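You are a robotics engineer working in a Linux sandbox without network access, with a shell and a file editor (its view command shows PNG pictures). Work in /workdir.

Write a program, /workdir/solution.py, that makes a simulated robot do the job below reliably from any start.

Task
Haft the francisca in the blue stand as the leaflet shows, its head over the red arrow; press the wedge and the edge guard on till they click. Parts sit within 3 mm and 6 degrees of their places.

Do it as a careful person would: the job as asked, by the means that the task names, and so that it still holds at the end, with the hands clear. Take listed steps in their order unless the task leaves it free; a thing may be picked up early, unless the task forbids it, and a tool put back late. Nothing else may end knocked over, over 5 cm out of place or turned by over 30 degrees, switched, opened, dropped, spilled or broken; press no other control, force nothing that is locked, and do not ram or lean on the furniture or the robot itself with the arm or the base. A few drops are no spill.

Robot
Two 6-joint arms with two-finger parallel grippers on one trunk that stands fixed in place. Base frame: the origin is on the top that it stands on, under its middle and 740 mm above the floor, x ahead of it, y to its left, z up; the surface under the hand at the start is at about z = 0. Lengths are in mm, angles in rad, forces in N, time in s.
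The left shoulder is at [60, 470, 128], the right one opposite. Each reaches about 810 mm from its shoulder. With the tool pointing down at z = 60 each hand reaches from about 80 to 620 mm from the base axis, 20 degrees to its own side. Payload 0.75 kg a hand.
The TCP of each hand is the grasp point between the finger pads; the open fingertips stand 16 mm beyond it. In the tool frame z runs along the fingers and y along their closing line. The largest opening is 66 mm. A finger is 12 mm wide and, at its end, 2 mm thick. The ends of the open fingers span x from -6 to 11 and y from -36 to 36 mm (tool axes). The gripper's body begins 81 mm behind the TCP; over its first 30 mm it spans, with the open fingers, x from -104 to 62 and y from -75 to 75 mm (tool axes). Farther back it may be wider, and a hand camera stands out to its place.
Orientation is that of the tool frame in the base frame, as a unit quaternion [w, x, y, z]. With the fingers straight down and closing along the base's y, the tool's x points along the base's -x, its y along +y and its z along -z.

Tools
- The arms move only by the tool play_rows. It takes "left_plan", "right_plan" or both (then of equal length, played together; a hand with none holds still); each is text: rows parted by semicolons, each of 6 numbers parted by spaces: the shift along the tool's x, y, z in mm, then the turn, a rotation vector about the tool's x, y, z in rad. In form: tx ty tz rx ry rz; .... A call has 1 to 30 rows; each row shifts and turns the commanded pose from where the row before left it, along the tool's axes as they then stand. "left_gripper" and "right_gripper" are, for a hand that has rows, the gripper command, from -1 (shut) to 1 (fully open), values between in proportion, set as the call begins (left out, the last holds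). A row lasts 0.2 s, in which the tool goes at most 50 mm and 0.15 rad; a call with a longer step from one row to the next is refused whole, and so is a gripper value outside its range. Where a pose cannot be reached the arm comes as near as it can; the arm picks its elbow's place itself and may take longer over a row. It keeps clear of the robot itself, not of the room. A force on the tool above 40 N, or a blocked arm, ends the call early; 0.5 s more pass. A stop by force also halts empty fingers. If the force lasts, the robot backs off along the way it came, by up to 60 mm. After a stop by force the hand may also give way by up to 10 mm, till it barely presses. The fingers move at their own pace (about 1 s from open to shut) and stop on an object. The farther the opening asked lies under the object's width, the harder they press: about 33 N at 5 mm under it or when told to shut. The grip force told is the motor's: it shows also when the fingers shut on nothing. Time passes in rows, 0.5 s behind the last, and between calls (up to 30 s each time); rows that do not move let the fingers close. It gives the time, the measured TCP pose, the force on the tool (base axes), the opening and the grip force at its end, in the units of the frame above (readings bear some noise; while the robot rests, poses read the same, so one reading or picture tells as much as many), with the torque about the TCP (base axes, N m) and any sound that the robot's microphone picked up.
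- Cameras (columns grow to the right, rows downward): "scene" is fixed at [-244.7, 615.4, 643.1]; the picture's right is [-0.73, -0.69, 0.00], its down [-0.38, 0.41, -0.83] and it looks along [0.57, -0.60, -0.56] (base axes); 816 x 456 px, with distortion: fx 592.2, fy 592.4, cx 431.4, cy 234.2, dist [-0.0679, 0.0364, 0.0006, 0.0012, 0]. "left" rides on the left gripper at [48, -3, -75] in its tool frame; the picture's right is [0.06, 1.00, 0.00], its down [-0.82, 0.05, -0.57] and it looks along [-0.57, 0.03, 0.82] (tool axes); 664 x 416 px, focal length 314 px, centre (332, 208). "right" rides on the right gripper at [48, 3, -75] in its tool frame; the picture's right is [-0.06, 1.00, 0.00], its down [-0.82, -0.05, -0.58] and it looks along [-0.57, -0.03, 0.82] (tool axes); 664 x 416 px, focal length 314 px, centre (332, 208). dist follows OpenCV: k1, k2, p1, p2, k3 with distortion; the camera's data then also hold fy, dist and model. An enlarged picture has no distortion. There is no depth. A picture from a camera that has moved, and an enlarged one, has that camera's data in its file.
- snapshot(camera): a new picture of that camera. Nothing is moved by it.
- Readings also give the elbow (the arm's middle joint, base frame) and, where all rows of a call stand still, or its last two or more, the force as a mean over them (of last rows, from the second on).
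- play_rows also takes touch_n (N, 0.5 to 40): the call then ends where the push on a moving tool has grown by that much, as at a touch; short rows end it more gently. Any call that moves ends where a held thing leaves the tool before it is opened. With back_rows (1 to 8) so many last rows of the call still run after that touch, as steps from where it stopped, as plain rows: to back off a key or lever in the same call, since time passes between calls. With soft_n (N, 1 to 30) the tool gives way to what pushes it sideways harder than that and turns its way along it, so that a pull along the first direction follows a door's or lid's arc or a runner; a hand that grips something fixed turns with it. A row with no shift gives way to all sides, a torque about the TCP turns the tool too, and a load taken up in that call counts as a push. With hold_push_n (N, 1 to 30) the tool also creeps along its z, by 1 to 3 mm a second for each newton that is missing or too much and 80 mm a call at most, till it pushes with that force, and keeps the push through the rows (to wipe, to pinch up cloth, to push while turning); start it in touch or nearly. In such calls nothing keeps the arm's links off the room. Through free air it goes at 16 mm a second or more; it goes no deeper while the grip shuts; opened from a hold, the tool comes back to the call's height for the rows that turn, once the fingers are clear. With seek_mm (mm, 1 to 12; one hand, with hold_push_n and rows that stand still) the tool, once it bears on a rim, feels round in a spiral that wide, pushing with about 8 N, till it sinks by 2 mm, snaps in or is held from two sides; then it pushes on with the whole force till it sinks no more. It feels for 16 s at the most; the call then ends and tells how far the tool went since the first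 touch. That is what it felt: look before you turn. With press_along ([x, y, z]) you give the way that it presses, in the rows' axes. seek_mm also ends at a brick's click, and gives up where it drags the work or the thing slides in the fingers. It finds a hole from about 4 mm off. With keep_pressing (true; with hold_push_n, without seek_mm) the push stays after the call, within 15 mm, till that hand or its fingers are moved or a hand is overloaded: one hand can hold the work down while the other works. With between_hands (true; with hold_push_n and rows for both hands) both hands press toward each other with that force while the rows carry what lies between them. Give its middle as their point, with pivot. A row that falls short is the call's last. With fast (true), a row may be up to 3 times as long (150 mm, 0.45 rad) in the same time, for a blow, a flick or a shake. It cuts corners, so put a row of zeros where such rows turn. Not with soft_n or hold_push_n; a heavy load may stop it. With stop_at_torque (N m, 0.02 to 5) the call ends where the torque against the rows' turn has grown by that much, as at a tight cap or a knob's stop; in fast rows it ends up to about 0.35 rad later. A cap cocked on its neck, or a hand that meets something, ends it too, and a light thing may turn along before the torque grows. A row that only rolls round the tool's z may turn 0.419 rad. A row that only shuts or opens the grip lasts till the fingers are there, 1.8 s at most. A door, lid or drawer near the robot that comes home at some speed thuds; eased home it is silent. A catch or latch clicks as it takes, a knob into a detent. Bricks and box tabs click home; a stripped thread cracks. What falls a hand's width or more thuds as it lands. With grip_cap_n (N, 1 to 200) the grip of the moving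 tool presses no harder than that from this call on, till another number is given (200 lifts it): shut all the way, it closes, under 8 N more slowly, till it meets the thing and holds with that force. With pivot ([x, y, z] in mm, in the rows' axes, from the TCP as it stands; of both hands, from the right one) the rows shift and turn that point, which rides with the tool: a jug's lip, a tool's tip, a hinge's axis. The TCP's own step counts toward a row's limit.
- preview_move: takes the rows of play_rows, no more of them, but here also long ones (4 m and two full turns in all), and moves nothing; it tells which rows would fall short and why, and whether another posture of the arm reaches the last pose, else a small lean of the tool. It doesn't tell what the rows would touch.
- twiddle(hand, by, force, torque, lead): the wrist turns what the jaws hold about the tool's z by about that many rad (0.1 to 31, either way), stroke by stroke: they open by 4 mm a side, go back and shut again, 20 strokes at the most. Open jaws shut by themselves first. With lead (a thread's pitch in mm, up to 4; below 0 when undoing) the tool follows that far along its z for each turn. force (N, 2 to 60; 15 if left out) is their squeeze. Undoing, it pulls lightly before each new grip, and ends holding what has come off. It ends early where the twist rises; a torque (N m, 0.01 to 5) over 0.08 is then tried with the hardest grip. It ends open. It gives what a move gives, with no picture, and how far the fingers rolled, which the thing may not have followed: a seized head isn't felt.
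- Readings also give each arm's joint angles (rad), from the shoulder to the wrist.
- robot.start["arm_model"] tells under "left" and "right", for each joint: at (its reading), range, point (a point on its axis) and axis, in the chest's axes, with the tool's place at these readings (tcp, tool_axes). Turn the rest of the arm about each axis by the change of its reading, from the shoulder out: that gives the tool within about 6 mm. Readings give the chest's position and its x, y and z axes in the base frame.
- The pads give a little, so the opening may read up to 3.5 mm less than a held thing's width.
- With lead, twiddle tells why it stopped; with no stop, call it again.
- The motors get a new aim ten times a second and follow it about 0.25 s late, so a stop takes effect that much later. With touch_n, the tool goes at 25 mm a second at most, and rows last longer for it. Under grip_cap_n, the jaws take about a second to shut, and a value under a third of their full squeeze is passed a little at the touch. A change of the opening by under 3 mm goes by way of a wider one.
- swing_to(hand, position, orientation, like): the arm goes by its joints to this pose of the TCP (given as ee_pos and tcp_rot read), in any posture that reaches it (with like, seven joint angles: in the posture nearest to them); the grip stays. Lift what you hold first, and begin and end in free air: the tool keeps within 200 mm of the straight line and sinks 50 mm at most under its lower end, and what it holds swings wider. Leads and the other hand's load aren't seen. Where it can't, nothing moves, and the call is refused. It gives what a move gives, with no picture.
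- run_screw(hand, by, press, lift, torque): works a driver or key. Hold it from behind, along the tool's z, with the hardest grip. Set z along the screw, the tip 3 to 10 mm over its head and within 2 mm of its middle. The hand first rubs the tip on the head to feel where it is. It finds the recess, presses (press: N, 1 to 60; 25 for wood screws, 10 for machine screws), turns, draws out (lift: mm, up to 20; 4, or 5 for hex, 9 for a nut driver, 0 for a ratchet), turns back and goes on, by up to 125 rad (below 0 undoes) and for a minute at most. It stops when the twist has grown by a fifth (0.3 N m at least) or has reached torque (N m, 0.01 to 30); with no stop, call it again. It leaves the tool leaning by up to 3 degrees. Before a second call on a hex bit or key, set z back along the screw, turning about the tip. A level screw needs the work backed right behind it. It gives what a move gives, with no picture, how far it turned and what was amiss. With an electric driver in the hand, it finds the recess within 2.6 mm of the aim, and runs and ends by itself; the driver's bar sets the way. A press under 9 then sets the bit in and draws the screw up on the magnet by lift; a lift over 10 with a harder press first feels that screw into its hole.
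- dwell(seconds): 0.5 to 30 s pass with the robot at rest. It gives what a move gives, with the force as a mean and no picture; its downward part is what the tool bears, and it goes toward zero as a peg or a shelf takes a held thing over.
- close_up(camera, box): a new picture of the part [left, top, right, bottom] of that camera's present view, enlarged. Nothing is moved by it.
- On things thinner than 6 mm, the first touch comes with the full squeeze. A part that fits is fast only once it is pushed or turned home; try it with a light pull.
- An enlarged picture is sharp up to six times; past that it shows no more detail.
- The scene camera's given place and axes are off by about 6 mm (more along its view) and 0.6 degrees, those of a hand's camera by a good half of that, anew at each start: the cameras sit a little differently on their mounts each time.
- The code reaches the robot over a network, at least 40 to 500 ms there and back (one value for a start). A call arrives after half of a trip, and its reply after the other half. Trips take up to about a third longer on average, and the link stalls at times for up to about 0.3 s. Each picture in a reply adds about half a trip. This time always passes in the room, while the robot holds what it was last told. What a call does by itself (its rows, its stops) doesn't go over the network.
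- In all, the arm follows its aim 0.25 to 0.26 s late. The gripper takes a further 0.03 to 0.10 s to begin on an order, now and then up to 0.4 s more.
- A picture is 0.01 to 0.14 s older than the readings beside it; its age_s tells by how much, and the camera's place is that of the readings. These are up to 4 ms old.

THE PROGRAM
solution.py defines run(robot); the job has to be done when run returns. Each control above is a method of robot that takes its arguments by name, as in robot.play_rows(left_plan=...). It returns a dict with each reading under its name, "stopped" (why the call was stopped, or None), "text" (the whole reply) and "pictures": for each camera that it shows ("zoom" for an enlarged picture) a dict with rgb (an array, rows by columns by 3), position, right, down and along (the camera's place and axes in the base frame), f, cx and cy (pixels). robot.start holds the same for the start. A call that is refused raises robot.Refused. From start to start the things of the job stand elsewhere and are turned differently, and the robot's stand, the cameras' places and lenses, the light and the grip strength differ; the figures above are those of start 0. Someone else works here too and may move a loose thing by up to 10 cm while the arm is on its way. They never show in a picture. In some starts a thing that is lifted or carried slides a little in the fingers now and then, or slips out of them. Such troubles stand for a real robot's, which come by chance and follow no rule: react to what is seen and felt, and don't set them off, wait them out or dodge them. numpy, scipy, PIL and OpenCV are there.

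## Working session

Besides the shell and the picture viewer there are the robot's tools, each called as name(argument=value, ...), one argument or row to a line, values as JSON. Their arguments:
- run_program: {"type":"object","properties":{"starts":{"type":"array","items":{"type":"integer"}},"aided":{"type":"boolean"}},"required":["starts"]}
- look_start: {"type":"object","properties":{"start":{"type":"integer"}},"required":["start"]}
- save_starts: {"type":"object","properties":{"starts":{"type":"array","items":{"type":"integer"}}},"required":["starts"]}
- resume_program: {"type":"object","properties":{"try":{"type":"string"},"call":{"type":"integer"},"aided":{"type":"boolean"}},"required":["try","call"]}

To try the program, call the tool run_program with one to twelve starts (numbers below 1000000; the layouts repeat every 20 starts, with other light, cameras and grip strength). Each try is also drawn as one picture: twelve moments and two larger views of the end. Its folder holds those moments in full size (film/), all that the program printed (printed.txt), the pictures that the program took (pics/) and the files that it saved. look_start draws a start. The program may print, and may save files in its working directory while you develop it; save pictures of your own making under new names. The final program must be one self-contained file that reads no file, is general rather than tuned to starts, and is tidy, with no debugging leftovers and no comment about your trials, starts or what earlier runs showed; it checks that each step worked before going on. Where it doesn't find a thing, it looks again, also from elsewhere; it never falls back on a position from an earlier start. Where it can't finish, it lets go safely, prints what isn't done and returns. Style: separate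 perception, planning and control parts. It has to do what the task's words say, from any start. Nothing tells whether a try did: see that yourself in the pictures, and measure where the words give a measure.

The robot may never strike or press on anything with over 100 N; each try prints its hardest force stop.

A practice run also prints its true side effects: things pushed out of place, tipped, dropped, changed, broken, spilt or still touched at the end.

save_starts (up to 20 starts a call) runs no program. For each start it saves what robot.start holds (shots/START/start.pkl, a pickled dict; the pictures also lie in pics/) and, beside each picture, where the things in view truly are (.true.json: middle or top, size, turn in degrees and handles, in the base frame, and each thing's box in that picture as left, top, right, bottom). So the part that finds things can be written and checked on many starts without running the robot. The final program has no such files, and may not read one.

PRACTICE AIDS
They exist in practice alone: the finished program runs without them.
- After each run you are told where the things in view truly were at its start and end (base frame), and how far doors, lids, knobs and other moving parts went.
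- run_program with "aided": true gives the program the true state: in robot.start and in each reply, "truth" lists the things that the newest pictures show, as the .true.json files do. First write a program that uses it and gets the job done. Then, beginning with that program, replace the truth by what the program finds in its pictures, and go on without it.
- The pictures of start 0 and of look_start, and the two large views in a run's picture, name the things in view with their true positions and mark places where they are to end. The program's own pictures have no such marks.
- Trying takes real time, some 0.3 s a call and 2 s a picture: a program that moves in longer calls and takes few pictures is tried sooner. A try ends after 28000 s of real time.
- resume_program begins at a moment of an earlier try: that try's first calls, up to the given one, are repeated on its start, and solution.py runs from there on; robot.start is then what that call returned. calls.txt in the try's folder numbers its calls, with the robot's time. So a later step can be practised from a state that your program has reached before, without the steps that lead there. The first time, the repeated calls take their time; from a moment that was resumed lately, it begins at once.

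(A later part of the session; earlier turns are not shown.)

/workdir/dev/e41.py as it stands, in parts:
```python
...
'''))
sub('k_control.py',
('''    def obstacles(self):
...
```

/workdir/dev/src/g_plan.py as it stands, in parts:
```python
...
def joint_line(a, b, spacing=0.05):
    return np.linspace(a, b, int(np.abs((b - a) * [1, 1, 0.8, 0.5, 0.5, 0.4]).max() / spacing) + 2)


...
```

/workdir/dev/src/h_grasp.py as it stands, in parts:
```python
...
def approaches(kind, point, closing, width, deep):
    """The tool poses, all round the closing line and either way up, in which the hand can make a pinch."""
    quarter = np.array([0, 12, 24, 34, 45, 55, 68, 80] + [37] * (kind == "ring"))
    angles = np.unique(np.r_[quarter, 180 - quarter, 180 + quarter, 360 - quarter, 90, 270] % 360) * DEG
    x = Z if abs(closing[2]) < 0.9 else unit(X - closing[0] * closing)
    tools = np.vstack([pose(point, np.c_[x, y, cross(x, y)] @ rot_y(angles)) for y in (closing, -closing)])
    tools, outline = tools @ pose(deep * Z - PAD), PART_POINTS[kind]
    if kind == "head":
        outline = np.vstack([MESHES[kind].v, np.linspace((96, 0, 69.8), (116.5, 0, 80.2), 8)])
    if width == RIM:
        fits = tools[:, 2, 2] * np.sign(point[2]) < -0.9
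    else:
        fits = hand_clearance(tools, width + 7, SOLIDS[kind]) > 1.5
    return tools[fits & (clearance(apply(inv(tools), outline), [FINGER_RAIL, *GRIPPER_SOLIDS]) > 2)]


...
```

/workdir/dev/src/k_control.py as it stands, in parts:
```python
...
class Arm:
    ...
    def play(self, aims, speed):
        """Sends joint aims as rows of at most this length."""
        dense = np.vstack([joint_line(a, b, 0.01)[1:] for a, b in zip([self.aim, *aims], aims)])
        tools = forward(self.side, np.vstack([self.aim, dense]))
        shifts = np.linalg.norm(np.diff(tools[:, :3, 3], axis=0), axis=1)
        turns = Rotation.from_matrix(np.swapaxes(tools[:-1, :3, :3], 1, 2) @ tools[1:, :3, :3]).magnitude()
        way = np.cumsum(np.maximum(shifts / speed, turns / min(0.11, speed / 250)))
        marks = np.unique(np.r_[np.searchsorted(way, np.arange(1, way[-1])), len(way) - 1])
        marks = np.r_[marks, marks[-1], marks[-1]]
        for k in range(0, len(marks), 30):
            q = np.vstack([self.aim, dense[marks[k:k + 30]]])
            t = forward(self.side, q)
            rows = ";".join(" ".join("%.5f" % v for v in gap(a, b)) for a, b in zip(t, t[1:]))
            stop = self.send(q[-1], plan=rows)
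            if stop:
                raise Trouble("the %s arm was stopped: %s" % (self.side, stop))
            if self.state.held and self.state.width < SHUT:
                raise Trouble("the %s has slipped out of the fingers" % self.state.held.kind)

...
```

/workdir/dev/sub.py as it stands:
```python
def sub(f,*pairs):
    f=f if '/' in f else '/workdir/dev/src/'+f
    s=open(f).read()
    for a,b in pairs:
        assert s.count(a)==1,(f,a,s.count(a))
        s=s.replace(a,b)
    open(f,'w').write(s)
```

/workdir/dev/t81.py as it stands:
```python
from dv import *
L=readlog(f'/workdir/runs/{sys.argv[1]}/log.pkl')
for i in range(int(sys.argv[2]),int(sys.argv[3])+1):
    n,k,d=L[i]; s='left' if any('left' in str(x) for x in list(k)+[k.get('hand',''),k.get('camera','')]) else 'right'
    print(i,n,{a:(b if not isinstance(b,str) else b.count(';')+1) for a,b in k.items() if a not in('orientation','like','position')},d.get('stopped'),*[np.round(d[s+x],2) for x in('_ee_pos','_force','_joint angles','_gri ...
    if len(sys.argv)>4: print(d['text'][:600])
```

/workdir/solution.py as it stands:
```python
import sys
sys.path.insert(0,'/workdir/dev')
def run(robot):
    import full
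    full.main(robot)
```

```bash
cd /workdir/dev; sed -n 95,130p /workdir/runs/057_start264/dev.txt | cut -c1-200; python t81.py 057_start264 178 187; cat src/a_geom.py; cat src/g_plan.py
```

```text
    collar [356.4 -93.7  14. ] E[ 0.4 -0.7  0. ] y-0 t0/0 
    guard [ 239.6 -390.5   22.3] E[-0.4  0.5  0.3] y-0 t9/9 stand [264.4  29.7  -0. ] call 134
CARRY ring right cost 3.7 spot None w 37 open 59 back 50 grasp [ 0.9 -3.4 11.3] call 134 t None
  travel right [ 429. -251.   78.] err 2.9 call 136
   fit 17 ring [0.78] E[ 0.1 -0.4  0.6] y0 t1/0 L 1.08 arm 1.6/0.3
  travel right [ 419. -208.   48.] err 1.2 call 139
   fit 18 ring [0.62] E[-0.1  0.   0.8] y0 t1/0 L 0.92 arm 1.1/0.3
   fit 19 ring [0.64] E[-0.5  0.3  0.9] y0 t0/0 L 0.94 arm 0.4/0.2
  take [-0.7 -0.3 -1.3 -0.  -0.2 -0.1] width 35.3
   hold 20 0.98 [ 1.3 -2.2  0.2 -0.7 -0.1  0.1] 35.3 E[-0.1  0.3  0.6] y3 t0/1
  travel right [264.  31. 316.] err 1.9 call 151
  travel left [257. 221. 326.] err 4.5 call 152
  locate left True [ 0.3 -0.4 -0.6  0.   0.   0.1]
   hold  0.78 [ 0.5 -1.5  0.4 -0.   0.6  6.2] 35.3 E[ 0.  -0.5 -1.2] y9 t1/1
   fit 21 ring [0.65 0.67 0.  ] E[-1.1 -0.4  0.9] y5 t0/1 haft [0.47 0.6  0.  ] E[-1.3 -0.1  1.7] y0 t0/0 L 0.95 arm 2.3/0.2 3.0/0.3
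   blind None [(129, 75), (65, 125), (0, 0)]
  measure gate 244.0 short 259.2 off 0.5 turn 2.6 lean 2
  aligned 5 short 252.0 off 0.9 turn 0.3
  advance 232.0 True short 232.1 off 1.1 turn 0.1 [ 2.5 14.4  3.9]
  advance 189.5 True short 188.0 off 1.4 turn 0.4 [-1.4 -8.4 -1.8]
   hold  0.93 [-0.3  0.7 -2.7  2.2  0.1 -4.7] 35.2 E[-1.8  0.8  1.6] y2 t3/4
   fit 22 ring [0.57 0.72 0.  ] E[-1.5  0.2  0.7] y3 t3/4 haft [0.59 0.56 0.46] E[-0.8 -0.4  0.8] y0 t0/0 L 0.94 arm 0.9/0.1 1.0/0.1
   blind None [(85, 151), (61, 135), (0, 17)]
  measure gate 167.5 short 178.9 off 0.4 turn 4.6 lean 4
   hold  0.92 [0.  0.  0.  0.2 0.1 0.3] 35.2 E[-0.7  0.3  0.5] y3 t0/1
   fit 23 ring [0.56 0.7  0.  ] E[-0.8  0.4  0.4] y3 t0/1 haft [0.57 0.59 0.44] E[-0.6 -0.2  0.7] y0 t0/0 L 0.92 arm 0.2/0.0 0.2/0.0
   blind None [(83, 139), (63, 143), (0, 6)]
  measure gate 167.5 short 182.7 off 0.5 turn 0.7 lean 4
  aligned 8 short 182.7 off 0.5 turn 0.7
  advance 155.5 True short 153.2 off 0.8 turn 0.4 [ 0.6 -5.   0.2]
  advance 7 True short 6.7 off 0.6 turn 4.1 [0.5 2.1 2.1]
  press 2 short -0.9 off 1.3 turn 4.3 [-3.1 -9.4  5.8] []
   fit 24 ring [0.61 0.   0.  ] E[-0.8 -0.3 -0.1] y2 t2/0 haft [0.79 0.85 0.83] E[-0.8 -0.7  0.2] y2 t0/0 L 0.92 arm 0.5/0.1 0.4/0.1
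  inspect True short -0.2 off 0.6 turn 2.4 twists [ 0.8 -0.5]
STATE 7 call 182
CARRY grip right cost 0.3 spot None w 30 open 52 back 50 grasp [1.3 0.3 4.4] call 182 t None
178 play_rows {'right_plan': 1, 'right_gripper': 0.42176712344964784} None [267.7  23.8  44.9] [-0.1  4.4 -3.1] [ 1.46  0.58  0.    1.66 -1.24  0.92  2.  ] 47.2
179 play_rows {'right_plan': 7} None [228.8  11.3  73.6] [ 0.8 10.1 -4.2] [ 1.54  0.48  0.    1.72 -1.19  1.    1.99] 47.2
180 snapshot {'camera': 1} None
181 close_up {'camera': 1, 'box': [271, 0, 429, 99]} None
182 close_up {'camera': 1, 'box': [344, 206, 507, 297]} None
183 play_rows {'left_plan': 16} None [426.3 406.8 344.3] [-7.9  1.8 -6.3] [ 0.17  0.01  0.    1.17  0.    1.81 -0.04] 65.9
184 play_rows {'right_plan': 1, 'right_gripper': 0.5904524766485306} None [228.1  10.3  74.1] [0.6 0.4 0.7] [ 1.54  0.48  0.    1.72 -1.18  1.    2.  ] 52.1
185 play_rows {'right_plan': 1, 'right_gripper': 0.5904524766485306} None [228.   10.4  74.1] [0.3 0.3 0.8] [ 1.54  0.48  0.    1.72 -1.18  1.    2.  ] 52.1
186 play_rows {'right_plan': 30} None [368.2  74.  407.9] [0.9 2.8 4.8] [ 1.07  0.46  0.    0.64 -0.05  1.    1.02] 52.1
187 play_rows {'right_plan': 12} None [408.2 -21.  181.1] [0.  0.  2.3] [ 0.91  0.58  0.    0.9  -0.    1.39  0.13] 52.1
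"""Hafts the francisca: haft, ring, grip, ring, collar, head, then wedge and edge guard.

Parts of this file: geometry and kinematics, models of the things, perception, planning,
control, and the job itself. Lengths are in mm, poses are 4x4 matrices in the base frame.
"""
import collections
import contextlib
import copy
import functools
import itertools
import operator
import re

import cv2
import numpy as np
from scipy.spatial.transform import Rotation

# ======================================================================================
# Geometry and kinematics
# ======================================================================================

X, Y, Z = np.eye(3)
DEG = np.pi / 180
first = operator.itemgetter(0)


def unit(v):
    v = np.asarray(v, float)
    return v / max(np.linalg.norm(v), 1e-12)


def cross(a, b):
    a, b = np.asarray(a, float), np.asarray(b, float)
    return np.stack([a[..., 1] * b[..., 2] - a[..., 2] * b[..., 1],
                     a[..., 2] * b[..., 0] - a[..., 0] * b[..., 2],
                     a[..., 0] * b[..., 1] - a[..., 1] * b[..., 0]], -1)


def exp_rot(w):
    return cv2.Rodrigues(np.array(w, float))[0]


def log_rot(rot):
    return Rotation.from_matrix(rot).as_rotvec()


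def axis_rot(k, a):
    i, j = (k + 1) % 3, (k + 2) % 3
    rot = np.zeros(np.shape(a) + (3, 3))
    rot[..., k, k] = 1
    rot[..., i, i] = rot[..., j, j] = np.cos(a)
    rot[..., j, i], rot[..., i, j] = np.sin(a), -np.sin(a)
    return rot


rot_x, rot_y, rot_z = (functools.partial(axis_rot, k) for k in range(3))


def angle_between(a, b):
    return float(np.arccos(np.clip(unit(a) @ unit(b), -1, 1)))


def turn_onto(a, b):
    """The smallest rotation that takes direction a to direction b."""
    return exp_rot(unit(cross(a, b)) * angle_between(a, b))


def pose(p=(0, 0, 0), rot=np.eye(3)):
    t = np.zeros(np.broadcast_shapes(np.shape(p)[:-1], np.shape(rot)[:-2]) + (4, 4))
    t[..., :3, :3], t[..., :3, 3], t[..., 3, 3] = rot, p, 1
    return t


def inv(t):
    return np.linalg.inv(t)


def apply(t, points):
    points = np.asarray(points, float)
    if t.ndim == 2:
        return points @ t[:3, :3].T + t[:3, 3]
    return points @ np.swapaxes(t[..., :3, :3], -1, -2) + t[..., None, :3, 3]


def shifted(t, d):
    return pose(t[..., :3, 3] + d, t[..., :3, :3])


def turned(t, w, about):
    """The pose t turned by the rotation vector w about a point."""
    rot = exp_rot(w)
    return pose(about + rot @ (t[:3, 3] - about), rot @ t[:3, :3])


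def step(t, d):
    """The pose t moved by a shift and a rotation vector in its own axes."""
    return t @ pose(d[:3], exp_rot(d[3:]))


def gap(a, b):
    """The step that leads from pose a to pose b."""
    d = inv(a) @ b
    return np.r_[d[:3, 3], log_rot(d[:3, :3])]


def distance(a, b):
    d = gap(a, b)
    return np.linalg.norm(d[:3]), np.linalg.norm(d[3:])


def spread(x0, x1, y0, y1, z, nx, ny):
    """A level grid of points."""
    return np.array([(x, y, z) for x in np.linspace(x0, x1, nx) for y in np.linspace(y0, y1, ny)], float)


def tool_rot(heading, pitch, roll=0.0):
    """Tool axes for fingers that point along a heading, pitched below the level."""
    return rot_z(heading) @ rot_y(np.pi / 2 + pitch) @ rot_z(roll)


HANDS = ("left", "right")
OTHER = {"left": "right", "right": "left"}
SIDE = {"left": -1.0, "right": 1.0}
SHOULDER = {"left": np.array([60.0, 470.0, 128.0]), "right": np.array([60.0, -470.0, 128.0])}
UPPER_ARM, FOREARM, HAND_LENGTH = np.array([60.0, 0.0, 300.0]), 300.0, 199.7
JOINT_LOW = np.array([-1.0, -1.0, 0.55, -2.75, 0.28, -2.85])
JOINT_HIGH = np.array([2.2, 1.15, 2.9, 2.75, 2.08, 2.85])


def arm_frames(hand, q):
    """Frames of the upper arm, the forearm and the tool for six joint angles."""
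    s, q = SIDE[hand], np.moveaxis(q, -1, 0)
    upper = rot_z(s * q[0]) @ rot_y(q[1])
    elbow = SHOULDER[hand] + upper @ UPPER_ARM
    fore = upper @ rot_y(q[2])
    tool = fore @ rot_z(s * q[3]) @ rot_y(q[4]) @ rot_z(s * q[5])
    tcp = elbow + fore[..., 2] * FOREARM + tool[..., 2] * HAND_LENGTH
    return pose(SHOULDER[hand], upper), pose(elbow, fore), pose(tcp, tool)


def forward(hand, q):
    return arm_frames(hand, q)[2]


def jacobian(hand, q):
    """Shift and turn of the tool, in the base's axes, for each joint's turn."""
    s = SIDE[hand]
    upper, fore, tool = arm_frames(hand, q)
    wrist = fore[:3, 3] + fore[:3, 2] * FOREARM
    axes = np.array([s * Z, upper[:3, 1], upper[:3, 1], s * fore[:3, 2],
                     (fore[:3, :3] @ rot_z(s * q[3]))[:, 1], s * tool[:3, 2]])
    points = np.array([upper[:3, 3], upper[:3, 3], fore[:3, 3], wrist, wrist, wrist])
    return np.vstack([cross(axes, tool[:3, 3] - points).T, axes.T])


def inverse(hand, t):
    """Joint angles for tool poses, with the wrist bent its usual way; stretched where out of reach."""
    s = SIDE[hand]
    w = t[..., :3, 3] - t[..., :3, 2] * HAND_LENGTH - SHOULDER[hand]
    heading, out = np.arctan2(w[..., 1], w[..., 0]), np.hypot(w[..., 0], w[..., 1])
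    a, lean = np.linalg.norm(UPPER_ARM), np.arctan2(UPPER_ARM[0], UPPER_ARM[2])
    bend = np.arccos(np.clip(((w * w).sum(-1) - a * a - FOREARM ** 2) / (2 * a * FOREARM), -1, 1))
    lift = np.arctan2(out, w[..., 2]) - np.arctan2(FOREARM * np.sin(bend), a + FOREARM * np.cos(bend)) - lean
    m = np.swapaxes(rot_z(heading) @ rot_y(lift + bend + lean), -1, -2) @ t[..., :3, :3]
    return np.stack([s * heading, lift, bend + lean, s * np.arctan2(m[..., 1, 2], m[..., 0, 2]),
                     np.arccos(np.clip(m[..., 2, 2], -1, 1)), s * np.arctan2(m[..., 2, 1], -m[..., 2, 0])], -1)


def joint_room(q):
    """How far the joints are from their limits, or from bringing the wrist over the shoulder (rad; below 0 beyond)."""
    out = (rot_y(q[..., 1]) @ UPPER_ARM)[..., 0] + FOREARM * np.sin(q[..., 1] + q[..., 2])
    return np.minimum(np.minimum(q - JOINT_LOW, JOINT_HIGH - q).min(-1), (out - 70) / 200)


# ======================================================================================
# Planning
# ======================================================================================

def finger_points():
    """Points on the finger at +y, as it stands when shut."""
    sections = [(16, -1, 8.8, 0, 1.3), (-34, -16, 19.3, 3.4, 21.7), (-49, -26, 32, 2.5, 26), (-81, -22, 25, 2.5, 26)]
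    z, *limits = np.array(sections[::-1]).T
    points = []
    for at in (16, 12, 8, 3, -2, -8, -14, -21, -28, -35, -42, -49, -59, -70):
        x0, x1, y0, y1 = (np.interp(at, z, limit) for limit in limits)
        points += [(x, y, at) for x in np.linspace(x0, x1, 3 if at > -25 else 4) for y in (y0, y1)]
    return np.array(points)


FINGER_POINTS = finger_points()
LINK_POINTS = [np.vstack([solid.surface(spacing) for solid in solids])
               for solids, spacing in ((UPPER_ARM_SOLIDS[1:], 45), (FOREARM_SOLIDS, 40), (GRIPPER_SOLIDS, 19))]
PART_POINTS = {kind: np.vstack([solid.surface(10) for solid in solids]) for kind, solids in SOLIDS.items()}
FAR = 30.0


def distances(points, solids, far=FAR):
    """Each point's least distance from the solids, up to far."""
    flat = points.reshape(-1, 3)
    least = np.full(len(flat), far)
    columns, low, high = np.ascontiguousarray(flat.T), flat.min(0), flat.max(0)
    for solid in solids:
        reach = np.abs(solid.t[:3, :3]) @ solid.half + far
        a, b = solid.t[:3, 3] - reach, solid.t[:3, 3] + reach
        if (a < high).all() and (b > low).all():
            near = np.nonzero((columns[2] < b[2]) & (columns[1] > a[1]) & (columns[1] < b[1])
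                              & (columns[0] > a[0]) & (columns[0] < b[0]) & (columns[2] > a[2]))[0]
            least[near] = np.minimum(least[near], solid.distance(flat[near]))
    return least.reshape(points.shape[:-1])


def clearance(points, solids, far=FAR):
    return distances(points, solids, far).min(-1)


def hand_clearance(tools, opening, solids, fine=False):
    """The room left round a hand. In fine work a little room at the finger tips counts for more."""
    finger = FINGER_POINTS + np.multiply.outer(opening, Y / 2)[..., None, :]
    gain = np.interp(FINGER_POINTS[:, 2], [-30, 12], [1.2, 4]) if fine else 1.0
    room = np.minimum(*((distances(apply(tools, finger * [1, s, 1]), solids) * gain).min(-1) for s in (1, -1)))
    return np.minimum(room, clearance(apply(tools, LINK_POINTS[2]), solids))


def arm_clearance(side, q, opening, solids, load=None, fine=False):
    """The room left round a whole arm, with the points of its load (tool axes), in these postures."""
    upper, fore, tool = arm_frames(side, q)
    links = np.concatenate([apply(upper, LINK_POINTS[0]), apply(fore, LINK_POINTS[1])], -2)
    room = np.minimum(hand_clearance(tool, opening, solids, fine), clearance(links, solids, FAR + 5) - 5)
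    front = LINK_POINTS[2][LINK_POINTS[2][:, 2] > -150]
    if load is not None:
        room = np.minimum(room, clearance(apply(tool, load), solids))
        front = np.vstack([front, load[::4]])
    own = np.minimum(clearance(apply(inv(fore) @ tool, front), FOREARM_SOLIDS[:2]) * 3,
                     clearance(apply(inv(upper) @ tool, front), UPPER_ARM_SOLIDS))
    return np.where(joint_room(q) < 0, -FAR, np.minimum(room, own))


def line(a, b, spacing=10.0):
    """Poses on the straight way from a to b, both included."""
    turn = log_rot(a[:3, :3].T @ b[:3, :3])
    count = int(max(np.linalg.norm(b[:3, 3] - a[:3, 3]), 200 * np.linalg.norm(turn)) / spacing) + 2
    return np.array([pose(a[:3, 3] + s * (b[:3, 3] - a[:3, 3]), a[:3, :3] @ exp_rot(s * turn))
                     for s in np.linspace(0, 1, count)])


def joint_line(a, b, spacing=0.05):
    return np.linspace(a, b, int(np.abs((b - a) * [1, 1, 0.8, 0.5, 0.5, 0.4]).max() / spacing) + 2)


def smooth(q):
    """Whether the joints follow a row of near poses without a leap or a limit."""
    return joint_room(q).min() >= 0 and np.abs(np.diff(q, axis=0)).max(initial=0) < 0.22


class Router:
    """Finds a way of one arm, in its joints, that keeps clear of the solids."""

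    MARGIN = 27.0
    SHIFTS = np.array([np.outer(np.arange(0, 161, 10), unit(d)) for d in itertools.product((-1, 0, 1), repeat=3) if any(d)])

    def __init__(self, side, opening, solids, load=None):
        self.room = functools.partial(arm_clearance, side, opening=opening, solids=solids, load=load)
        self.side, self.random = side, np.random.default_rng(0)

    def free(self, a, b):
        """Whether a leg keeps the margin, which shrinks to the room that there is at the way's ends."""
        for spacing, leeway in ((0.05, 1), (0.015, 3)):
            q = joint_line(a, b, spacing)
            rooms = self.room(q)
            need = np.min([room - leeway + 60 * np.abs(q - end).max(1) for end, room in self.ends], 0)
            if (rooms < np.minimum(need, self.margin - leeway + 1)).any():
                return False
            if rooms.min() > 15:
                break
        return True

    def route(self, start, goal):
        if self.room(goal[None])[0] < -5:
            return None
        start = np.clip(start, JOINT_LOW, JOINT_HIGH)
        for self.margin, legs in ((self.MARGIN, 0), (16.0, 0), (16.0, 3)):
            out, into = self.way_out(start, legs), self.way_out(goal, legs)[::-1]
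            a, b = out[-1], into[0]
            self.ends = list(zip((a, b), self.room(np.array([a, b]))))
            corners = [a, b] if self.free(a, b) else self.search(a, b)
            if corners:
                corners = out[:-1] + self.shorten(corners) + into[1:]
                return np.vstack([joint_line(a, b) for a, b in zip(corners, corners[1:])])
        return None

    def way_out(self, q, legs):
        """Postures that lead from a tight spot to more room, in straight legs that lose hardly any."""
        path = [q]
        for _ in range(legs or 2 * int(self.room(q[None])[0] < 10)):
            ways = inverse(self.side, shifted(forward(self.side, path[-1]), self.SHIFTS))
            rooms = self.room(ways.reshape(-1, 6)).reshape(ways.shape[:2])
            able = np.minimum.accumulate(rooms, 1) > rooms[:, :1] - 1.5
            able &= np.maximum.accumulate(np.abs(np.diff(ways, axis=1, prepend=ways[:, :1])).max(2), 1) < 0.22
            merit = np.where(able, np.minimum(rooms, self.MARGIN), -np.inf) - 0.05 * np.arange(rooms.shape[1])
            k, steps = np.unravel_index(merit.argmax(), merit.shape)
            path += list(ways[k, 1:steps + 1])
        return path

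    def search(self, start, goal):
        """Grows a tree from either end, at first by lifting and backing the hand, till they meet."""
        trees = [[[start]], [[goal]]]
        hints = [(k, inverse(self.side, shifted(t, up * Z - back * t[:3, 2])))
                 for up, back in ((90, 0), (40, 70), (180, 40), (0, 120), (260, 0))
                 for k, t in enumerate(forward(self.side, np.array([start, goal])))]
        for n in range(400):
            k, q = hints[n] if n < len(hints) else (n % 2, None)
            branch = trees[k][0]
            if q is None:
                branch = trees[k][self.random.integers(len(trees[k]))]
                q = branch[-1] + self.random.normal(size=6) * [0.35, 0.3, 0.35, 0.7, 0.5, 0.7]
            q = np.clip(q, JOINT_LOW, JOINT_HIGH)
            if self.room(q[None])[0] < self.margin or not self.free(branch[-1], q):
                continue
            trees[k].append(branch + [q])
            for other in sorted(trees[1 - k], key=lambda path: np.abs(path[-1] - q).sum())[:3]:
                if self.free(q, other[-1]):
                    return (trees[k][-1] + other[::-1])[::1 - 2 * k]
        return None

    def shorten(self, corners):
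        kept, i = [corners[0]], 0
        while i < len(corners) - 1:
            i = next(j for j in range(len(corners) - 1, i, -1) if j == i + 1 or self.free(corners[i], corners[j]))
            kept.append(corners[i])
        return kept
```

```bash
cd /workdir/dev; cat rj.py; cat t121.py; cat t123.py; cat t131.py; cat t30.py; grep -n "FINGER_RAIL" src/*.py
```

```text
"""replays a job from a saved state with the recorded replies"""
from dv import *
import lib,collections
class Stop(BaseException): pass
class Fake:
    class Refused(Exception): pass
    def __init__(s,L,n,lens,upto): s.L,s.n,s.upto=L,n,upto; s.start={'pictures':lens}
    def __getattr__(s,name):
        def f(**k):
            if s.n>=s.upto: raise Stop
            s.n+=1; m,kk,d=s.L[s.n]
            if m!=name: print('diverged at',s.n,m,name); raise Stop
            s.last=d; return withrgb(d)
        return f
def job(run,st,upto):
    run=glob.glob(f'/workdir/runs/{run}*')[0]
    k,n,w,samples,prep,arms,lens=pickle.load(open(f'{run}/state{int(st):02d}.pkl','rb')); r=Fake(readlog(run+'/log.pkl'),n,lens,upto)
    for p in w.parts: p.mesh=MESHES[p.kind]
    w.keep_outs=WIDE_KEEP_OUTS; w.walls=[x.moved(w.stand.t) for x in WALLS]; j=Job.__new__(Job); j.world=w; j.eyes=Eyes(r,w); j.eyes.samples=samples; j.arms={h:Arm(r,w,h) for h in HANDS}; j.prepared=prep
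    for h,a in j.arms.items(): a.joints,a.aim,a.aim_known=arms[h]
    j.survey=Survey(w,j.eyes,j.arms); j.survey.calibrated=True; j.troubles=collections.Counter(); j.planner=Planner(w)
    j.survey.earlier={}; j.r=r
    return j
def go(j):
    try:
        while True: j.advance()
    except Stop: pass
"""why check_room fails"""
from rj import *
RUN,k,upto=sys.argv[1],int(sys.argv[2]),int(sys.argv[3])
cr=Handler.check_room
def c2(h):
    c=h.carry; S=h.solids(); c.lean=pose(); c.floor=-np.inf; sh=8.0*(h.part.kind=='wedge')
    print('check_room',h.part.kind,'call',j.r.n,'room',c.place_room(S,sh),'grasp',P(c.grasp),'z',c.grasp[:3,2].round(2),'vs pinch',G(h.pinch,c.grasp))
    cs=c.place_corners(sh)
    for t in cs:
        q=inverse(c.side,t[None]); r=[arm_clearance(c.side,q,c.width+10,[s],fine=True)[0] for s in S]; i=int(np.argmin(r))
        print('   ',P(t),'jr %.2f'%joint_room(q)[0],q[0].round(2),'room %.1f'%r[i],'solid',i,P(S[i].t),S[i].half)
    g=c.grasp; c.grasp=h.pinch; print('   planned',c.place_room(S,sh),c.place_room(S)); c.grasp=g
    cr(h)
Handler.check_room=c2
j=job(RUN,k,upto); go(j)
from dv import *
kinds=sys.argv[1].split(',')
for s in map(int,sys.argv[2:]):
    st=pickle.load(open(f'../shots/{s%20}/start.pkl','rb')); w=World(st,st['pictures']); from_truth(w,full(s)); pl=Planner(w)
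    for p in w.parts:
        if p.kind not in kinds: continue
        c=pl.direct(p)
        if not c: print(s,p.kind,None); continue
        t=p.t@c.symmetry@c.grasp; q=inverse(c.side,np.array([t,c.pick_corners(p.t@c.symmetry)[2],c.tool(c.hover),c.tool(0)])); S=pl.solids_at_turn(p)
        print(s,p.kind,c.side,'cost %.1f w %.0f'%(c.cost,c.width),'grasp',P(c.grasp),'pitch %.0f'%(-np.arcsin(c.tool(0)[2,2])/DEG),'q2',q[:,2].round(2),'jr',joint_room(q).round(2),'pick %.1f/%.1f'%c.pick_room(p.t@c.symmetry,S),'place %.1f/%.1f'%c.place_room(S))
from dv import *
outline = np.vstack([MESHES['head'].v, np.linspace((96, 0, 69.8), (116.5, 0, 80.2), 8)])
for pitch in (34,45,55,68,80):
  print('pitch',pitch)
  for z,deep in ((28,6),(28,3),(28,0),(33,6),(33,3),(33,0)):
    row=[]
    for x in (45,48,51,54,57):
        a=np.array([-np.cos(pitch*DEG),0,-np.sin(pitch*DEG)]); xx=np.array([a[2],0,-a[0]])
        t=pose((x,0,z),np.c_[xx,cross(a,xx),a])@pose(deep*Z-PAD); c=apply(t,np.array([8.8,0,16]))
        row.append('%5.1f piv(%2.0f,%2.0f)'%(clearance(apply(inv(t),outline),[FINGER_RAIL,*GRIPPER_SOLIDS]),c[0],c[2]))
    print('  z',z,'deep',deep,*row)
from dv import *
hp=lambda t:(round(np.arctan2(t[1,2],t[0,2])/DEG),round(-np.arcsin(t[2,2])/DEG))
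NOISE=int(os.environ.get('NOISE',0)); MOVE=int(os.environ.get('MOVE',0))
def jitter(p,rng):
    t=shifted(p.t,rng.normal(size=3)*[1.5,1.5,0.8])
    t=turned(t,rng.normal(size=3)*DEG*[1,1,2],t[:3,3])
    if p.kind in TUBES and abs(t[2,2])<0.9: t=t@pose(rot=rot_z(rng.uniform(-12,12)*DEG))
    p.put(t)
for s in map(int,sys.argv[1:]):
    st=pickle.load(open(f'../shots/{s%20}/start.pkl','rb')); w=World(st,st['pictures']); from_truth(w,full(s)); pl=Planner(w); t0=time.time(); log=[]
    rng=np.random.default_rng(s)
    for p in w.parts:
        if p.kind in TUBES and abs(p.t[2,2])<0.9 and p.t[2,3]>0:
            low=apply(p.t,p.mesh.v)[:,2].min()
        if NOISE and p.kind not in PLACES: jitter(p,rng); lay_flat(w,p)
    if MOVE:
        p=[q for q in w.parts if q.kind not in PLACES][rng.integers(5)]
        for _ in range(200):
            d=rng.uniform(-100,100,3)*[1,1,0]; t=shifted(p.t,d); pts=apply(t,p.mesh.v); g=w.ground(pts); t=shifted(t,(g.max()-pts[:,2].min())*Z)
            if 40<np.linalg.norm(d)<100 and np.ptp(g)<1 and clearance(apply(shifted(t,8*Z),PART_POINTS[p.kind]),w.solids([p]))>6:
                p.put(t); log.append('MOVED %s %s'%(p.kind,P(t))); break
    def do(c):
        p=c.part; log.append('%s%s %s %.1f'%(p.kind,'' if c.spot is None else '>'+str(P(c.spot).round().astype(int)),c.side[0],c.cost))
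        if c.spot is None: p.put(p.seat()); p.fitted=True
        else: p.put(c.spot); p.moves+=1
    for p in w.parts:
        pl.choose_ring(p)
        for k in range(5):
            c=pl.next_carry(p)
            if c is None: log.append('!!'+p.kind); break
            if c.spot is None: break
            do(c)
    log.append('|')
    for p in w.parts:
        if NOISE and p.kind not in PLACES: jitter(p,rng)
        pl.choose_ring(p)
        while not p.fitted:
            c=pl.next_carry(p)
            if c is None: log.append('!!'+p.kind); p.put(p.seat()); p.fitted=True; break
            do(c)
    print(s,round(time.time()-t0),'; '.join(l for l in log if '>' in l or '!' in l or l=='|' or 'MOVED' in l or float(l.split()[-1])>4.5),flush=True)
src/c_models.py:178:FINGER_RAIL = Solid(-21, 25, -40, 40, -81, -71)
src/h_grasp.py:52:    return tools[fits & (clearance(apply(inv(tools), outline), [FINGER_RAIL, *GRIPPER_SOLIDS]) > 2)]
```

```bash
cd /workdir/dev; python - <<'E'
from sub import sub
sub('k_control.py',("joint_line(a, b, 0.01)[1:]","joint_line(a, b, 0.005)[1:]"))
sub('h_grasp.py',('''+ [37] * (kind == "ring"))''','''+ [37] * (kind == "ring") + [61] * (kind == "head"))'''),
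 ("[FINGER_RAIL, *GRIPPER_SOLIDS]) > 2)]","[FINGER_RAIL, *GRIPPER_SOLIDS]) > 3.5)]"))
E
cat sub.py mk.sh; time python t123.py head 0 1 2 3 4 5 6 7 8 9 10 11 12 13 14 15 16 17 18 19
```

```text
def sub(f,*pairs):
    f=f if '/' in f else '/workdir/dev/src/'+f
    s=open(f).read()
    for a,b in pairs:
        assert s.count(a)==1,(f,a,s.count(a))
        s=s.replace(a,b)
    open(f,'w').write(s)
#!/bin/bash
cat > /workdir/solution.py <<EOT
import sys
sys.path.insert(0,'/workdir/dev')
def run(robot):
    import $1
    $1.main(robot)
EOT
0 head right cost 0.2 w 13 grasp [56.   0.  28.5] pitch 68 q2 [2.22 2.1  0.96 1.34] jr [0.62 0.8  0.33 0.4 ] pick 30.0/0.1 place 30.0/0.0
1 head right cost 1.4 w 13 grasp [59.5  0.  37.5] pitch 55 q2 [2.05 1.94 0.76 1.18] jr [0.67 0.84 0.21 0.52] pick 30.0/0.0 place 30.0/0.4
2 head right cost 2.2 w 13 grasp [59.5  0.  37.5] pitch 55 q2 [2.18 2.06 0.68 1.14] jr [0.54 0.72 0.13 0.36] pick 30.0/0.0 place 30.0/1.2
3 head right cost 0.2 w 13 grasp [56.   0.  28.5] pitch 68 q2 [2.39 2.25 1.13 1.47] jr [0.51 0.65 0.25 0.31] pick 30.0/0.1 place 30.0/0.0
4 head right cost 0.5 w 13 grasp [56.   0.  28.5] pitch 68 q2 [2.33 2.2  0.87 1.27] jr [0.52 0.7  0.17 0.23] pick 30.0/0.1 place 30.0/0.3
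5 head right cost 1.4 w 13 grasp [59.5  0.  37.5] pitch 55 q2 [2.05 1.94 0.76 1.18] jr [0.67 0.84 0.21 0.52] pick 30.0/0.0 place 30.0/0.4
6 head right cost 0.2 w 13 grasp [56.   0.  28.5] pitch 68 q2 [2.22 2.1  0.96 1.34] jr [0.62 0.8  0.33 0.4 ] pick 30.0/0.1 place 30.0/0.0
7 head right cost 0.2 w 13 grasp [48.9  0.  30.6] pitch 80 q2 [2.46 2.3  0.95 1.34] jr [0.44 0.59 0.26 0.57] pick 30.0/0.1 place 30.0/0.0
8 head right cost 0.2 w 13 grasp [48.9  0.  30.6] pitch 80 q2 [2.46 2.3  0.95 1.34] jr [0.44 0.59 0.26 0.57] pick 30.0/0.1 place 30.0/0.0
9 head right cost 0.5 w 13 grasp [56.   0.  28.5] pitch 68 q2 [2.33 2.2  0.87 1.27] jr [0.52 0.7  0.17 0.23] pick 30.0/0.1 place 30.0/0.3
10 head right cost 0.2 w 13 grasp [48.9  0.  30.6] pitch 80 q2 [2.46 2.3  0.95 1.34] jr [0.44 0.59 0.26 0.57] pick 30.0/0.1 place 30.0/0.0
11 head right cost 2.2 w 13 grasp [59.5  0.  37.5] pitch 55 q2 [2.18 2.06 0.68 1.14] jr [0.54 0.72 0.13 0.36] pick 30.0/0.0 place 30.0/1.2
12 head right cost 0.5 w 13 grasp [56.   0.  28.5] pitch 68 q2 [2.33 2.2  0.87 1.27] jr [0.52 0.7  0.17 0.23] pick 30.0/0.1 place 30.0/0.3
13 head right cost 0.2 w 13 grasp [56.   0.  28.5] pitch 68 q2 [2.22 2.1  0.96 1.34] jr [0.62 0.8  0.33 0.4 ] pick 30.0/0.1 place 30.0/0.0
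14 head right cost 0.5 w 13 grasp [57.5  0.  30.7] pitch 61 q2 [2.07 1.95 0.91 1.29] jr [0.69 0.89 0.36 0.55] pick 30.0/0.1 place 30.0/0.0
15 head right cost 1.3 w 13 grasp [57.5  0.  30.7] pitch 61 q2 [2.3  2.18 0.74 1.17] jr [0.45 0.67 0.14 0.22] pick 20.0/0.1 place 30.0/0.8
16 head right cost 0.2 w 13 grasp [48.9  0.  30.6] pitch 80 q2 [2.46 2.3  0.95 1.34] jr [0.44 0.59 0.26 0.57] pick 30.0/0.1 place 30.0/0.0
17 head right cost 2.2 w 13 grasp [59.5  0.  37.5] pitch 55 q2 [2.18 2.06 0.68 1.14] jr [0.54 0.72 0.13 0.36] pick 30.0/0.0 place 30.0/1.2
18 head right cost 0.5 w 13 grasp [57.5  0.  30.7] pitch 61 q2 [2.21 2.09 0.87 1.26] jr [0.57 0.78 0.29 0.39] pick 30.0/0.1 place 30.0/0.0
19 head right cost 2.3 w 13 grasp [65.1  0.  36.2] pitch 45 q2 [2.06 1.97 0.81 1.19] jr [0.65 0.78 0.26 0.59] pick 30.0/0.3 place 30.0/0.0
real	0m3.379s
user	0m3.379s
sys	0m0.152s
```

```bash
cd /workdir/dev; (timeout 500 python t30.py 0 1 2 3 4 5 6 7 8 9 > /tmp/a.txt &  timeout 500 python t30.py 10 11 12 13 14 15 16 17 18 19 > /tmp/b.txt; wait); cat /tmp/a.txt /tmp/b.txt; cat build.sh; cat sm.sh
```

```text
0 12 |
1 21 ring>[440 440   7] l 2.9; ring>[140  40   7] r 3.7; |
2 16 |; wedge r 4.8
3 10 |
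4 16 collar>[ 440 -260   14] r 0.2; ring>[ 40 140   7] l 3.7; |
5 7 |
6 16 grip>[ 500 -440   45] r 1.2; |
7 17 ring>[ 340 -160    7] l 5.2; |; haft r 5.0
8 10 |; ring l 5.1
9 11 |
10 18 |
11 15 grip>[ 60 160  45] l 0.4; |; wedge r 4.8
12 14 |; ring l 4.6
13 10 |
14 8 |
15 16 wedge>[  25 -155    4] r 3.4; |
16 26 guard>[ 400 -200   13] r 0.0; grip>[ 40 200  45] l 2.4; |
17 13 |; wedge r 4.8
18 8 |
19 9 guard>[ 120 -140   49] r 3.6; |; wedge r 5.2
#!/bin/bash
cat /workdir/dev/src/*.py > /workdir/solution.py
python -c "import sys; sys.path.insert(0,'/workdir'); import solution; print('ok', len(open('/workdir/solution.py').readlines()))"
#!/bin/bash
# short summary of runs
for d in /workdir/runs/$1*; do echo "== $d"; grep -E "CARRY|FORCED|TROUBLE|LOOSE|inspect|press|Traceback|Error|False short" $d/dev.txt | sed -e 's/ grasp .*call/ call/' -e 's/ t None//' | cut -c1-${2:-130}; done
```

run_program(
  starts=[278,281,282,239,284,295,296,287],
  aided=true,
)

```text
start 278: the program ran to its end; ended at 843 s after 420 calls; force stops 0; side effects: none; picture: runs/058_start278/film.png
truly, at the start (base frame, mm): short hickory haft middle [195.0, 4.0, 25.0], turned 0.0 degrees; brass grip ring middle [332.0, 358.0, 17.0], turned -122.0 degrees; leather grip middle [339.0, 140.0, 24.0], turned 13.0 degrees; brass grip ring middle [84.0, 237.0, 7.0], turned -70.0 degrees; copper collar middle [374.0, 176.0, 24.0], turned -147.0 degrees; blunt francisca head middle [350.0, -274.0, 73.0], turned 91.0 degrees; walnut wedge middle [264.0, -225.0, 32.0], turned -90.0 degrees; red leather edge guard middle [338.0, -455.0, 14.0], turned 177.0 degrees; leaflet middle [554.0, 250.0, 133.0], turned -90.0 degrees
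truly, at the end (base frame, mm): short hickory haft middle [315.0, 28.0, 112.0], turned 90.0 degrees; brass grip ring middle [315.0, 29.0, 31.0], turned -90.0 degrees; leather grip middle [315.0, 28.0, 83.0], turned -90.0 degrees; brass grip ring middle [316.0, 27.0, 135.0], turned 88.0 degrees; copper collar middle [315.0, 26.0, 205.0], turned -91.0 degrees; blunt francisca head middle [315.0, -24.0, 257.0], turned 90.0 degrees; walnut wedge middle [315.0, 25.0, 265.0], turned -91.0 degrees; red leather edge guard middle [315.0, -91.0, 254.0], turned -90.0 degrees; leaflet middle [554.0, 250.0, 133.0], turned -90.0 degrees
Trouble: the grip is not where it was thought to be
The francisca is hafted.
calls 420 real 725 cpu 115

start 281: the program ran to its end; ended at 751 s after 416 calls; force stops 0; side effects: none; picture: runs/058_start281/film.png
truly, at the start (base frame, mm): short hickory haft middle [245.0, 4.0, 25.0], turned 0.0 degrees; brass grip ring middle [486.0, 27.0, 7.0], turned 13.0 degrees; leather grip middle [311.0, 241.0, 55.0], turned -40.0 degrees; brass grip ring middle [473.0, 345.0, 7.0], turned 144.0 degrees; copper collar middle [417.0, 129.0, 14.0], turned 43.0 degrees; blunt francisca head middle [400.0, -274.0, 73.0], turned 91.0 degrees; walnut wedge middle [315.0, -225.0, 32.0], turned -90.0 degrees; red leather edge guard middle [442.0, -46.0, 19.0], turned -24.0 degrees; leaflet middle [614.0, 290.0, 133.0], turned -90.0 degrees
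truly, at the end (base frame, mm): short hickory haft middle [365.0, 28.0, 112.0], turned 90.0 degrees; brass grip ring middle [365.0, 27.0, 135.0], turned 92.0 degrees; leather grip middle [365.0, 28.0, 83.0], turned -89.0 degrees; brass grip ring middle [365.0, 29.0, 31.0], turned -87.0 degrees; copper collar middle [365.0, 26.0, 205.0], turned 90.0 degrees; blunt francisca head middle [365.0, -24.0, 257.0], turned 88.0 degrees; walnut wedge middle [365.0, 25.0, 265.0], turned -91.0 degrees; red leather edge guard middle [365.0, -91.0, 254.0], turned 85.0 degrees; leaflet middle [614.0, 290.0, 133.0], turned -90.0 degrees
The francisca is hafted.
calls 416 real 676 cpu 118

start 282: the program ran to its end; ended at 752 s after 386 calls; force stops 0; side effects: none; picture: runs/058_start282/film.png
truly, at the start (base frame, mm): short hickory haft middle [195.0, 54.0, 25.0], turned 0.0 degrees; brass grip ring middle [213.0, 253.0, 7.0], turned 121.0 degrees; leather grip middle [319.0, 168.0, 19.0], turned -33.0 degrees; brass grip ring middle [254.0, 89.0, 12.0], turned -11.0 degrees; copper collar middle [267.0, 36.0, 22.0], turned 34.0 degrees; blunt francisca head middle [350.0, -224.0, 73.0], turned 91.0 degrees; walnut wedge middle [265.0, -175.0, 32.0], turned -90.0 degrees; red leather edge guard middle [147.0, -265.0, 14.0], turned 86.0 degrees; leaflet middle [517.0, 294.0, 133.0], turned -93.0 degrees
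truly, at the end (base frame, mm): short hickory haft middle [315.0, 78.0, 112.0], turned 90.0 degrees; brass grip ring middle [315.0, 79.0, 31.0], turned 92.0 degrees; leather grip middle [316.0, 78.0, 83.0], turned -90.0 degrees; brass grip ring middle [315.0, 77.0, 135.0], turned 91.0 degrees; copper collar middle [315.0, 75.0, 205.0], turned -90.0 degrees; blunt francisca head middle [315.0, 26.0, 257.0], turned 89.0 degrees; walnut wedge middle [315.0, 75.0, 265.0], turned -90.0 degrees; red leather edge guard middle [315.0, -41.0, 254.0], turned -77.0 degrees; leaflet middle [517.0, 294.0, 133.0], turned -93.0 degrees
Trouble: the head is not where it was thought to be
The francisca is hafted.
calls 386 real 685 cpu 119

start 239: the program ran to its end; ended at 867 s after 433 calls; force stops 0; side effects: none; picture: runs/058_start239/film.png
truly, at the start (base frame, mm): short hickory haft middle [245.0, 54.0, 25.0], turned 0.0 degrees; brass grip ring middle [529.0, -10.0, 7.0], turned 50.0 degrees; leather grip middle [322.0, 231.0, 55.0], turned -155.0 degrees; brass grip ring middle [139.0, 289.0, 7.0], turned -80.0 degrees; copper collar middle [187.0, 113.0, 14.0], turned 95.0 degrees; blunt francisca head middle [400.0, -224.0, 73.0], turned 91.0 degrees; walnut wedge middle [315.0, -175.0, 32.0], turned -90.0 degrees; red leather edge guard middle [246.0, -295.0, 8.0], turned 113.0 degrees; leaflet middle [546.0, 380.0, 133.0], turned -92.0 degrees
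truly, at the end (base frame, mm): short hickory haft middle [365.0, 78.0, 112.0], turned 90.0 degrees; brass grip ring middle [365.0, 77.0, 135.0], turned 91.0 degrees; leather grip middle [365.0, 78.0, 83.0], turned 91.0 degrees; brass grip ring middle [365.0, 79.0, 31.0], turned 92.0 degrees; copper collar middle [365.0, 76.0, 205.0], turned 90.0 degrees; blunt francisca head middle [365.0, 26.0, 257.0], turned 86.0 degrees; walnut wedge middle [365.0, 75.0, 265.0], turned -90.0 degrees; red leather edge guard middle [364.0, -41.0, 254.0], turned -81.0 degrees; leaflet middle [546.0, 380.0, 133.0], turned -92.0 degrees
Trouble: the head is not where it was thought to be
The francisca is hafted.
calls 433 real 730 cpu 119

start 284: the program ran to its end; ended at 808 s after 377 calls; force stops 0; side effects: none; picture: runs/058_start284/film.png
truly, at the start (base frame, mm): short hickory haft middle [145.0, 4.0, 25.0], turned 0.0 degrees; brass grip ring middle [367.0, -36.0, 7.0], turned -82.0 degrees; leather grip middle [448.0, 18.0, 45.0], turned -118.0 degrees; brass grip ring middle [353.0, 249.0, 14.0], turned -84.0 degrees; copper collar middle [356.0, -93.0, 14.0], turned 52.0 degrees; blunt francisca head middle [300.0, -274.0, 73.0], turned 91.0 degrees; walnut wedge middle [215.0, -225.0, 32.0], turned -90.0 degrees; red leather edge guard middle [240.0, -391.0, 22.0], turned 68.0 degrees; leaflet middle [490.0, 281.0, 133.0], turned -90.0 degrees
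truly, at the end (base frame, mm): short hickory haft middle [265.0, 28.0, 112.0], turned 90.0 degrees; brass grip ring middle [265.0, 27.0, 135.0], turned -93.0 degrees; leather grip middle [265.0, 28.0, 83.0], turned -86.0 degrees; brass grip ring middle [265.0, 29.0, 31.0], turned -89.0 degrees; copper collar middle [266.0, 26.0, 205.0], turned -92.0 degrees; blunt francisca head middle [265.0, -24.0, 257.0], turned 91.0 degrees; walnut wedge middle [265.0, 25.0, 265.0], turned -92.0 degrees; red leather edge guard middle [265.0, -91.0, 254.0], turned 83.0 degrees; leaflet middle [490.0, 281.0, 133.0], turned -90.0 degrees
The francisca is hafted.
calls 377 real 728 cpu 121

start 295: the program ran to its end; ended at 884 s after 446 calls; force stops 0; side effects: none; picture: runs/058_start295/film.png
truly, at the start (base frame, mm): short hickory haft middle [145.0, 54.0, 25.0], turned 0.0 degrees; brass grip ring middle [12.0, 293.0, 7.0], turned 109.0 degrees; leather grip middle [307.0, 72.0, 53.0], turned 50.0 degrees; brass grip ring middle [316.0, 174.0, 7.0], turned 97.0 degrees; copper collar middle [204.0, 95.0, 19.0], turned -142.0 degrees; blunt francisca head middle [300.0, -224.0, 73.0], turned 91.0 degrees; walnut wedge middle [215.0, -175.0, 32.0], turned -90.0 degrees; red leather edge guard middle [420.0, -78.0, 14.0], turned -65.0 degrees; leaflet middle [481.0, 216.0, 133.0], turned -86.0 degrees
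truly, at the end (base frame, mm): short hickory haft middle [265.0, 78.0, 112.0], turned 90.0 degrees; brass grip ring middle [265.0, 77.0, 135.0], turned -90.0 degrees; leather grip middle [265.0, 78.0, 83.0], turned 90.0 degrees; brass grip ring middle [265.0, 79.0, 31.0], turned 87.0 degrees; copper collar middle [265.0, 76.0, 205.0], turned 89.0 degrees; blunt francisca head middle [265.0, 26.0, 257.0], turned 88.0 degrees; walnut wedge middle [265.0, 75.0, 265.0], turned -90.0 degrees; red leather edge guard middle [264.0, -41.0, 254.0], turned -83.0 degrees; leaflet middle [481.0, 216.0, 133.0], turned -86.0 degrees
Trouble: the ring is not where it was thought to be
The francisca is hafted.
calls 446 real 758 cpu 127

start 296: the program ran to its end; ended at 844 s after 424 calls; force stops 0; side effects: none; picture: runs/058_start296/film.png
truly, at the start (base frame, mm): short hickory haft middle [95.0, -46.0, 25.0], turned 0.0 degrees; brass grip ring middle [318.0, -5.0, 7.0], turned 105.0 degrees; leather grip middle [196.0, 389.0, 15.0], turned 174.0 degrees; brass grip ring middle [172.0, 64.0, 7.0], turned 58.0 degrees; copper collar middle [136.0, -117.0, 12.0], turned -88.0 degrees; blunt francisca head middle [250.0, -324.0, 73.0], turned 91.0 degrees; walnut wedge middle [164.0, -275.0, 32.0], turned -90.0 degrees; red leather edge guard middle [397.0, -88.0, 14.0], turned -66.0 degrees; leaflet middle [430.0, 292.0, 133.0], turned -81.0 degrees
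truly, at the end (base frame, mm): short hickory haft middle [215.0, -22.0, 112.0], turned -90.0 degrees; brass grip ring middle [215.0, -20.0, 31.0], turned 92.0 degrees; leather grip middle [215.0, -21.0, 83.0], turned 92.0 degrees; brass grip ring middle [215.0, -23.0, 135.0], turned 87.0 degrees; copper collar middle [215.0, -23.0, 205.0], turned -91.0 degrees; blunt francisca head middle [215.0, -74.0, 257.0], turned 89.0 degrees; walnut wedge middle [215.0, -25.0, 265.0], turned 90.0 degrees; red leather edge guard middle [215.0, -141.0, 254.0], turned -92.0 degrees; leaflet middle [430.0, 292.0, 133.0], turned -81.0 degrees
The francisca is hafted.
calls 424 real 743 cpu 136

start 287: the program ran to its end; ended at 973 s after 505 calls; force stops 0; side effects: none; picture: runs/058_start287/film.png
truly, at the start (base frame, mm): short hickory haft middle [95.0, -46.0, 25.0], turned 0.0 degrees; brass grip ring middle [88.0, 324.0, 7.0], turned -33.0 degrees; leather grip middle [63.0, 252.0, 45.0], turned -164.0 degrees; brass grip ring middle [213.0, 202.0, 17.0], turned 115.0 degrees; copper collar middle [238.0, -89.0, 22.0], turned 146.0 degrees; blunt francisca head middle [250.0, -324.0, 73.0], turned 91.0 degrees; walnut wedge middle [164.0, -275.0, 32.0], turned -90.0 degrees; red leather edge guard middle [204.0, -207.0, 14.0], turned 6.0 degrees; leaflet middle [410.0, 190.0, 133.0], turned -97.0 degrees
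truly, at the end (base frame, mm): short hickory haft middle [214.0, -22.0, 112.0], turned -89.0 degrees; brass grip ring middle [214.0, -23.0, 135.0], turned 89.0 degrees; leather grip middle [214.0, -22.0, 83.0], turned -89.0 degrees; brass grip ring middle [215.0, -21.0, 31.0], turned 91.0 degrees; copper collar middle [214.0, -24.0, 205.0], turned 90.0 degrees; blunt francisca head middle [215.0, -74.0, 257.0], turned 93.0 degrees; walnut wedge middle [213.0, -25.0, 265.0], turned 90.0 degrees; red leather edge guard middle [217.0, -141.0, 254.0], turned 99.0 degrees; leaflet middle [410.0, 190.0, 133.0], turned -97.0 degrees
Trouble: the guard catches on its way in
The francisca is hafted.
calls 505 real 837 cpu 146
```

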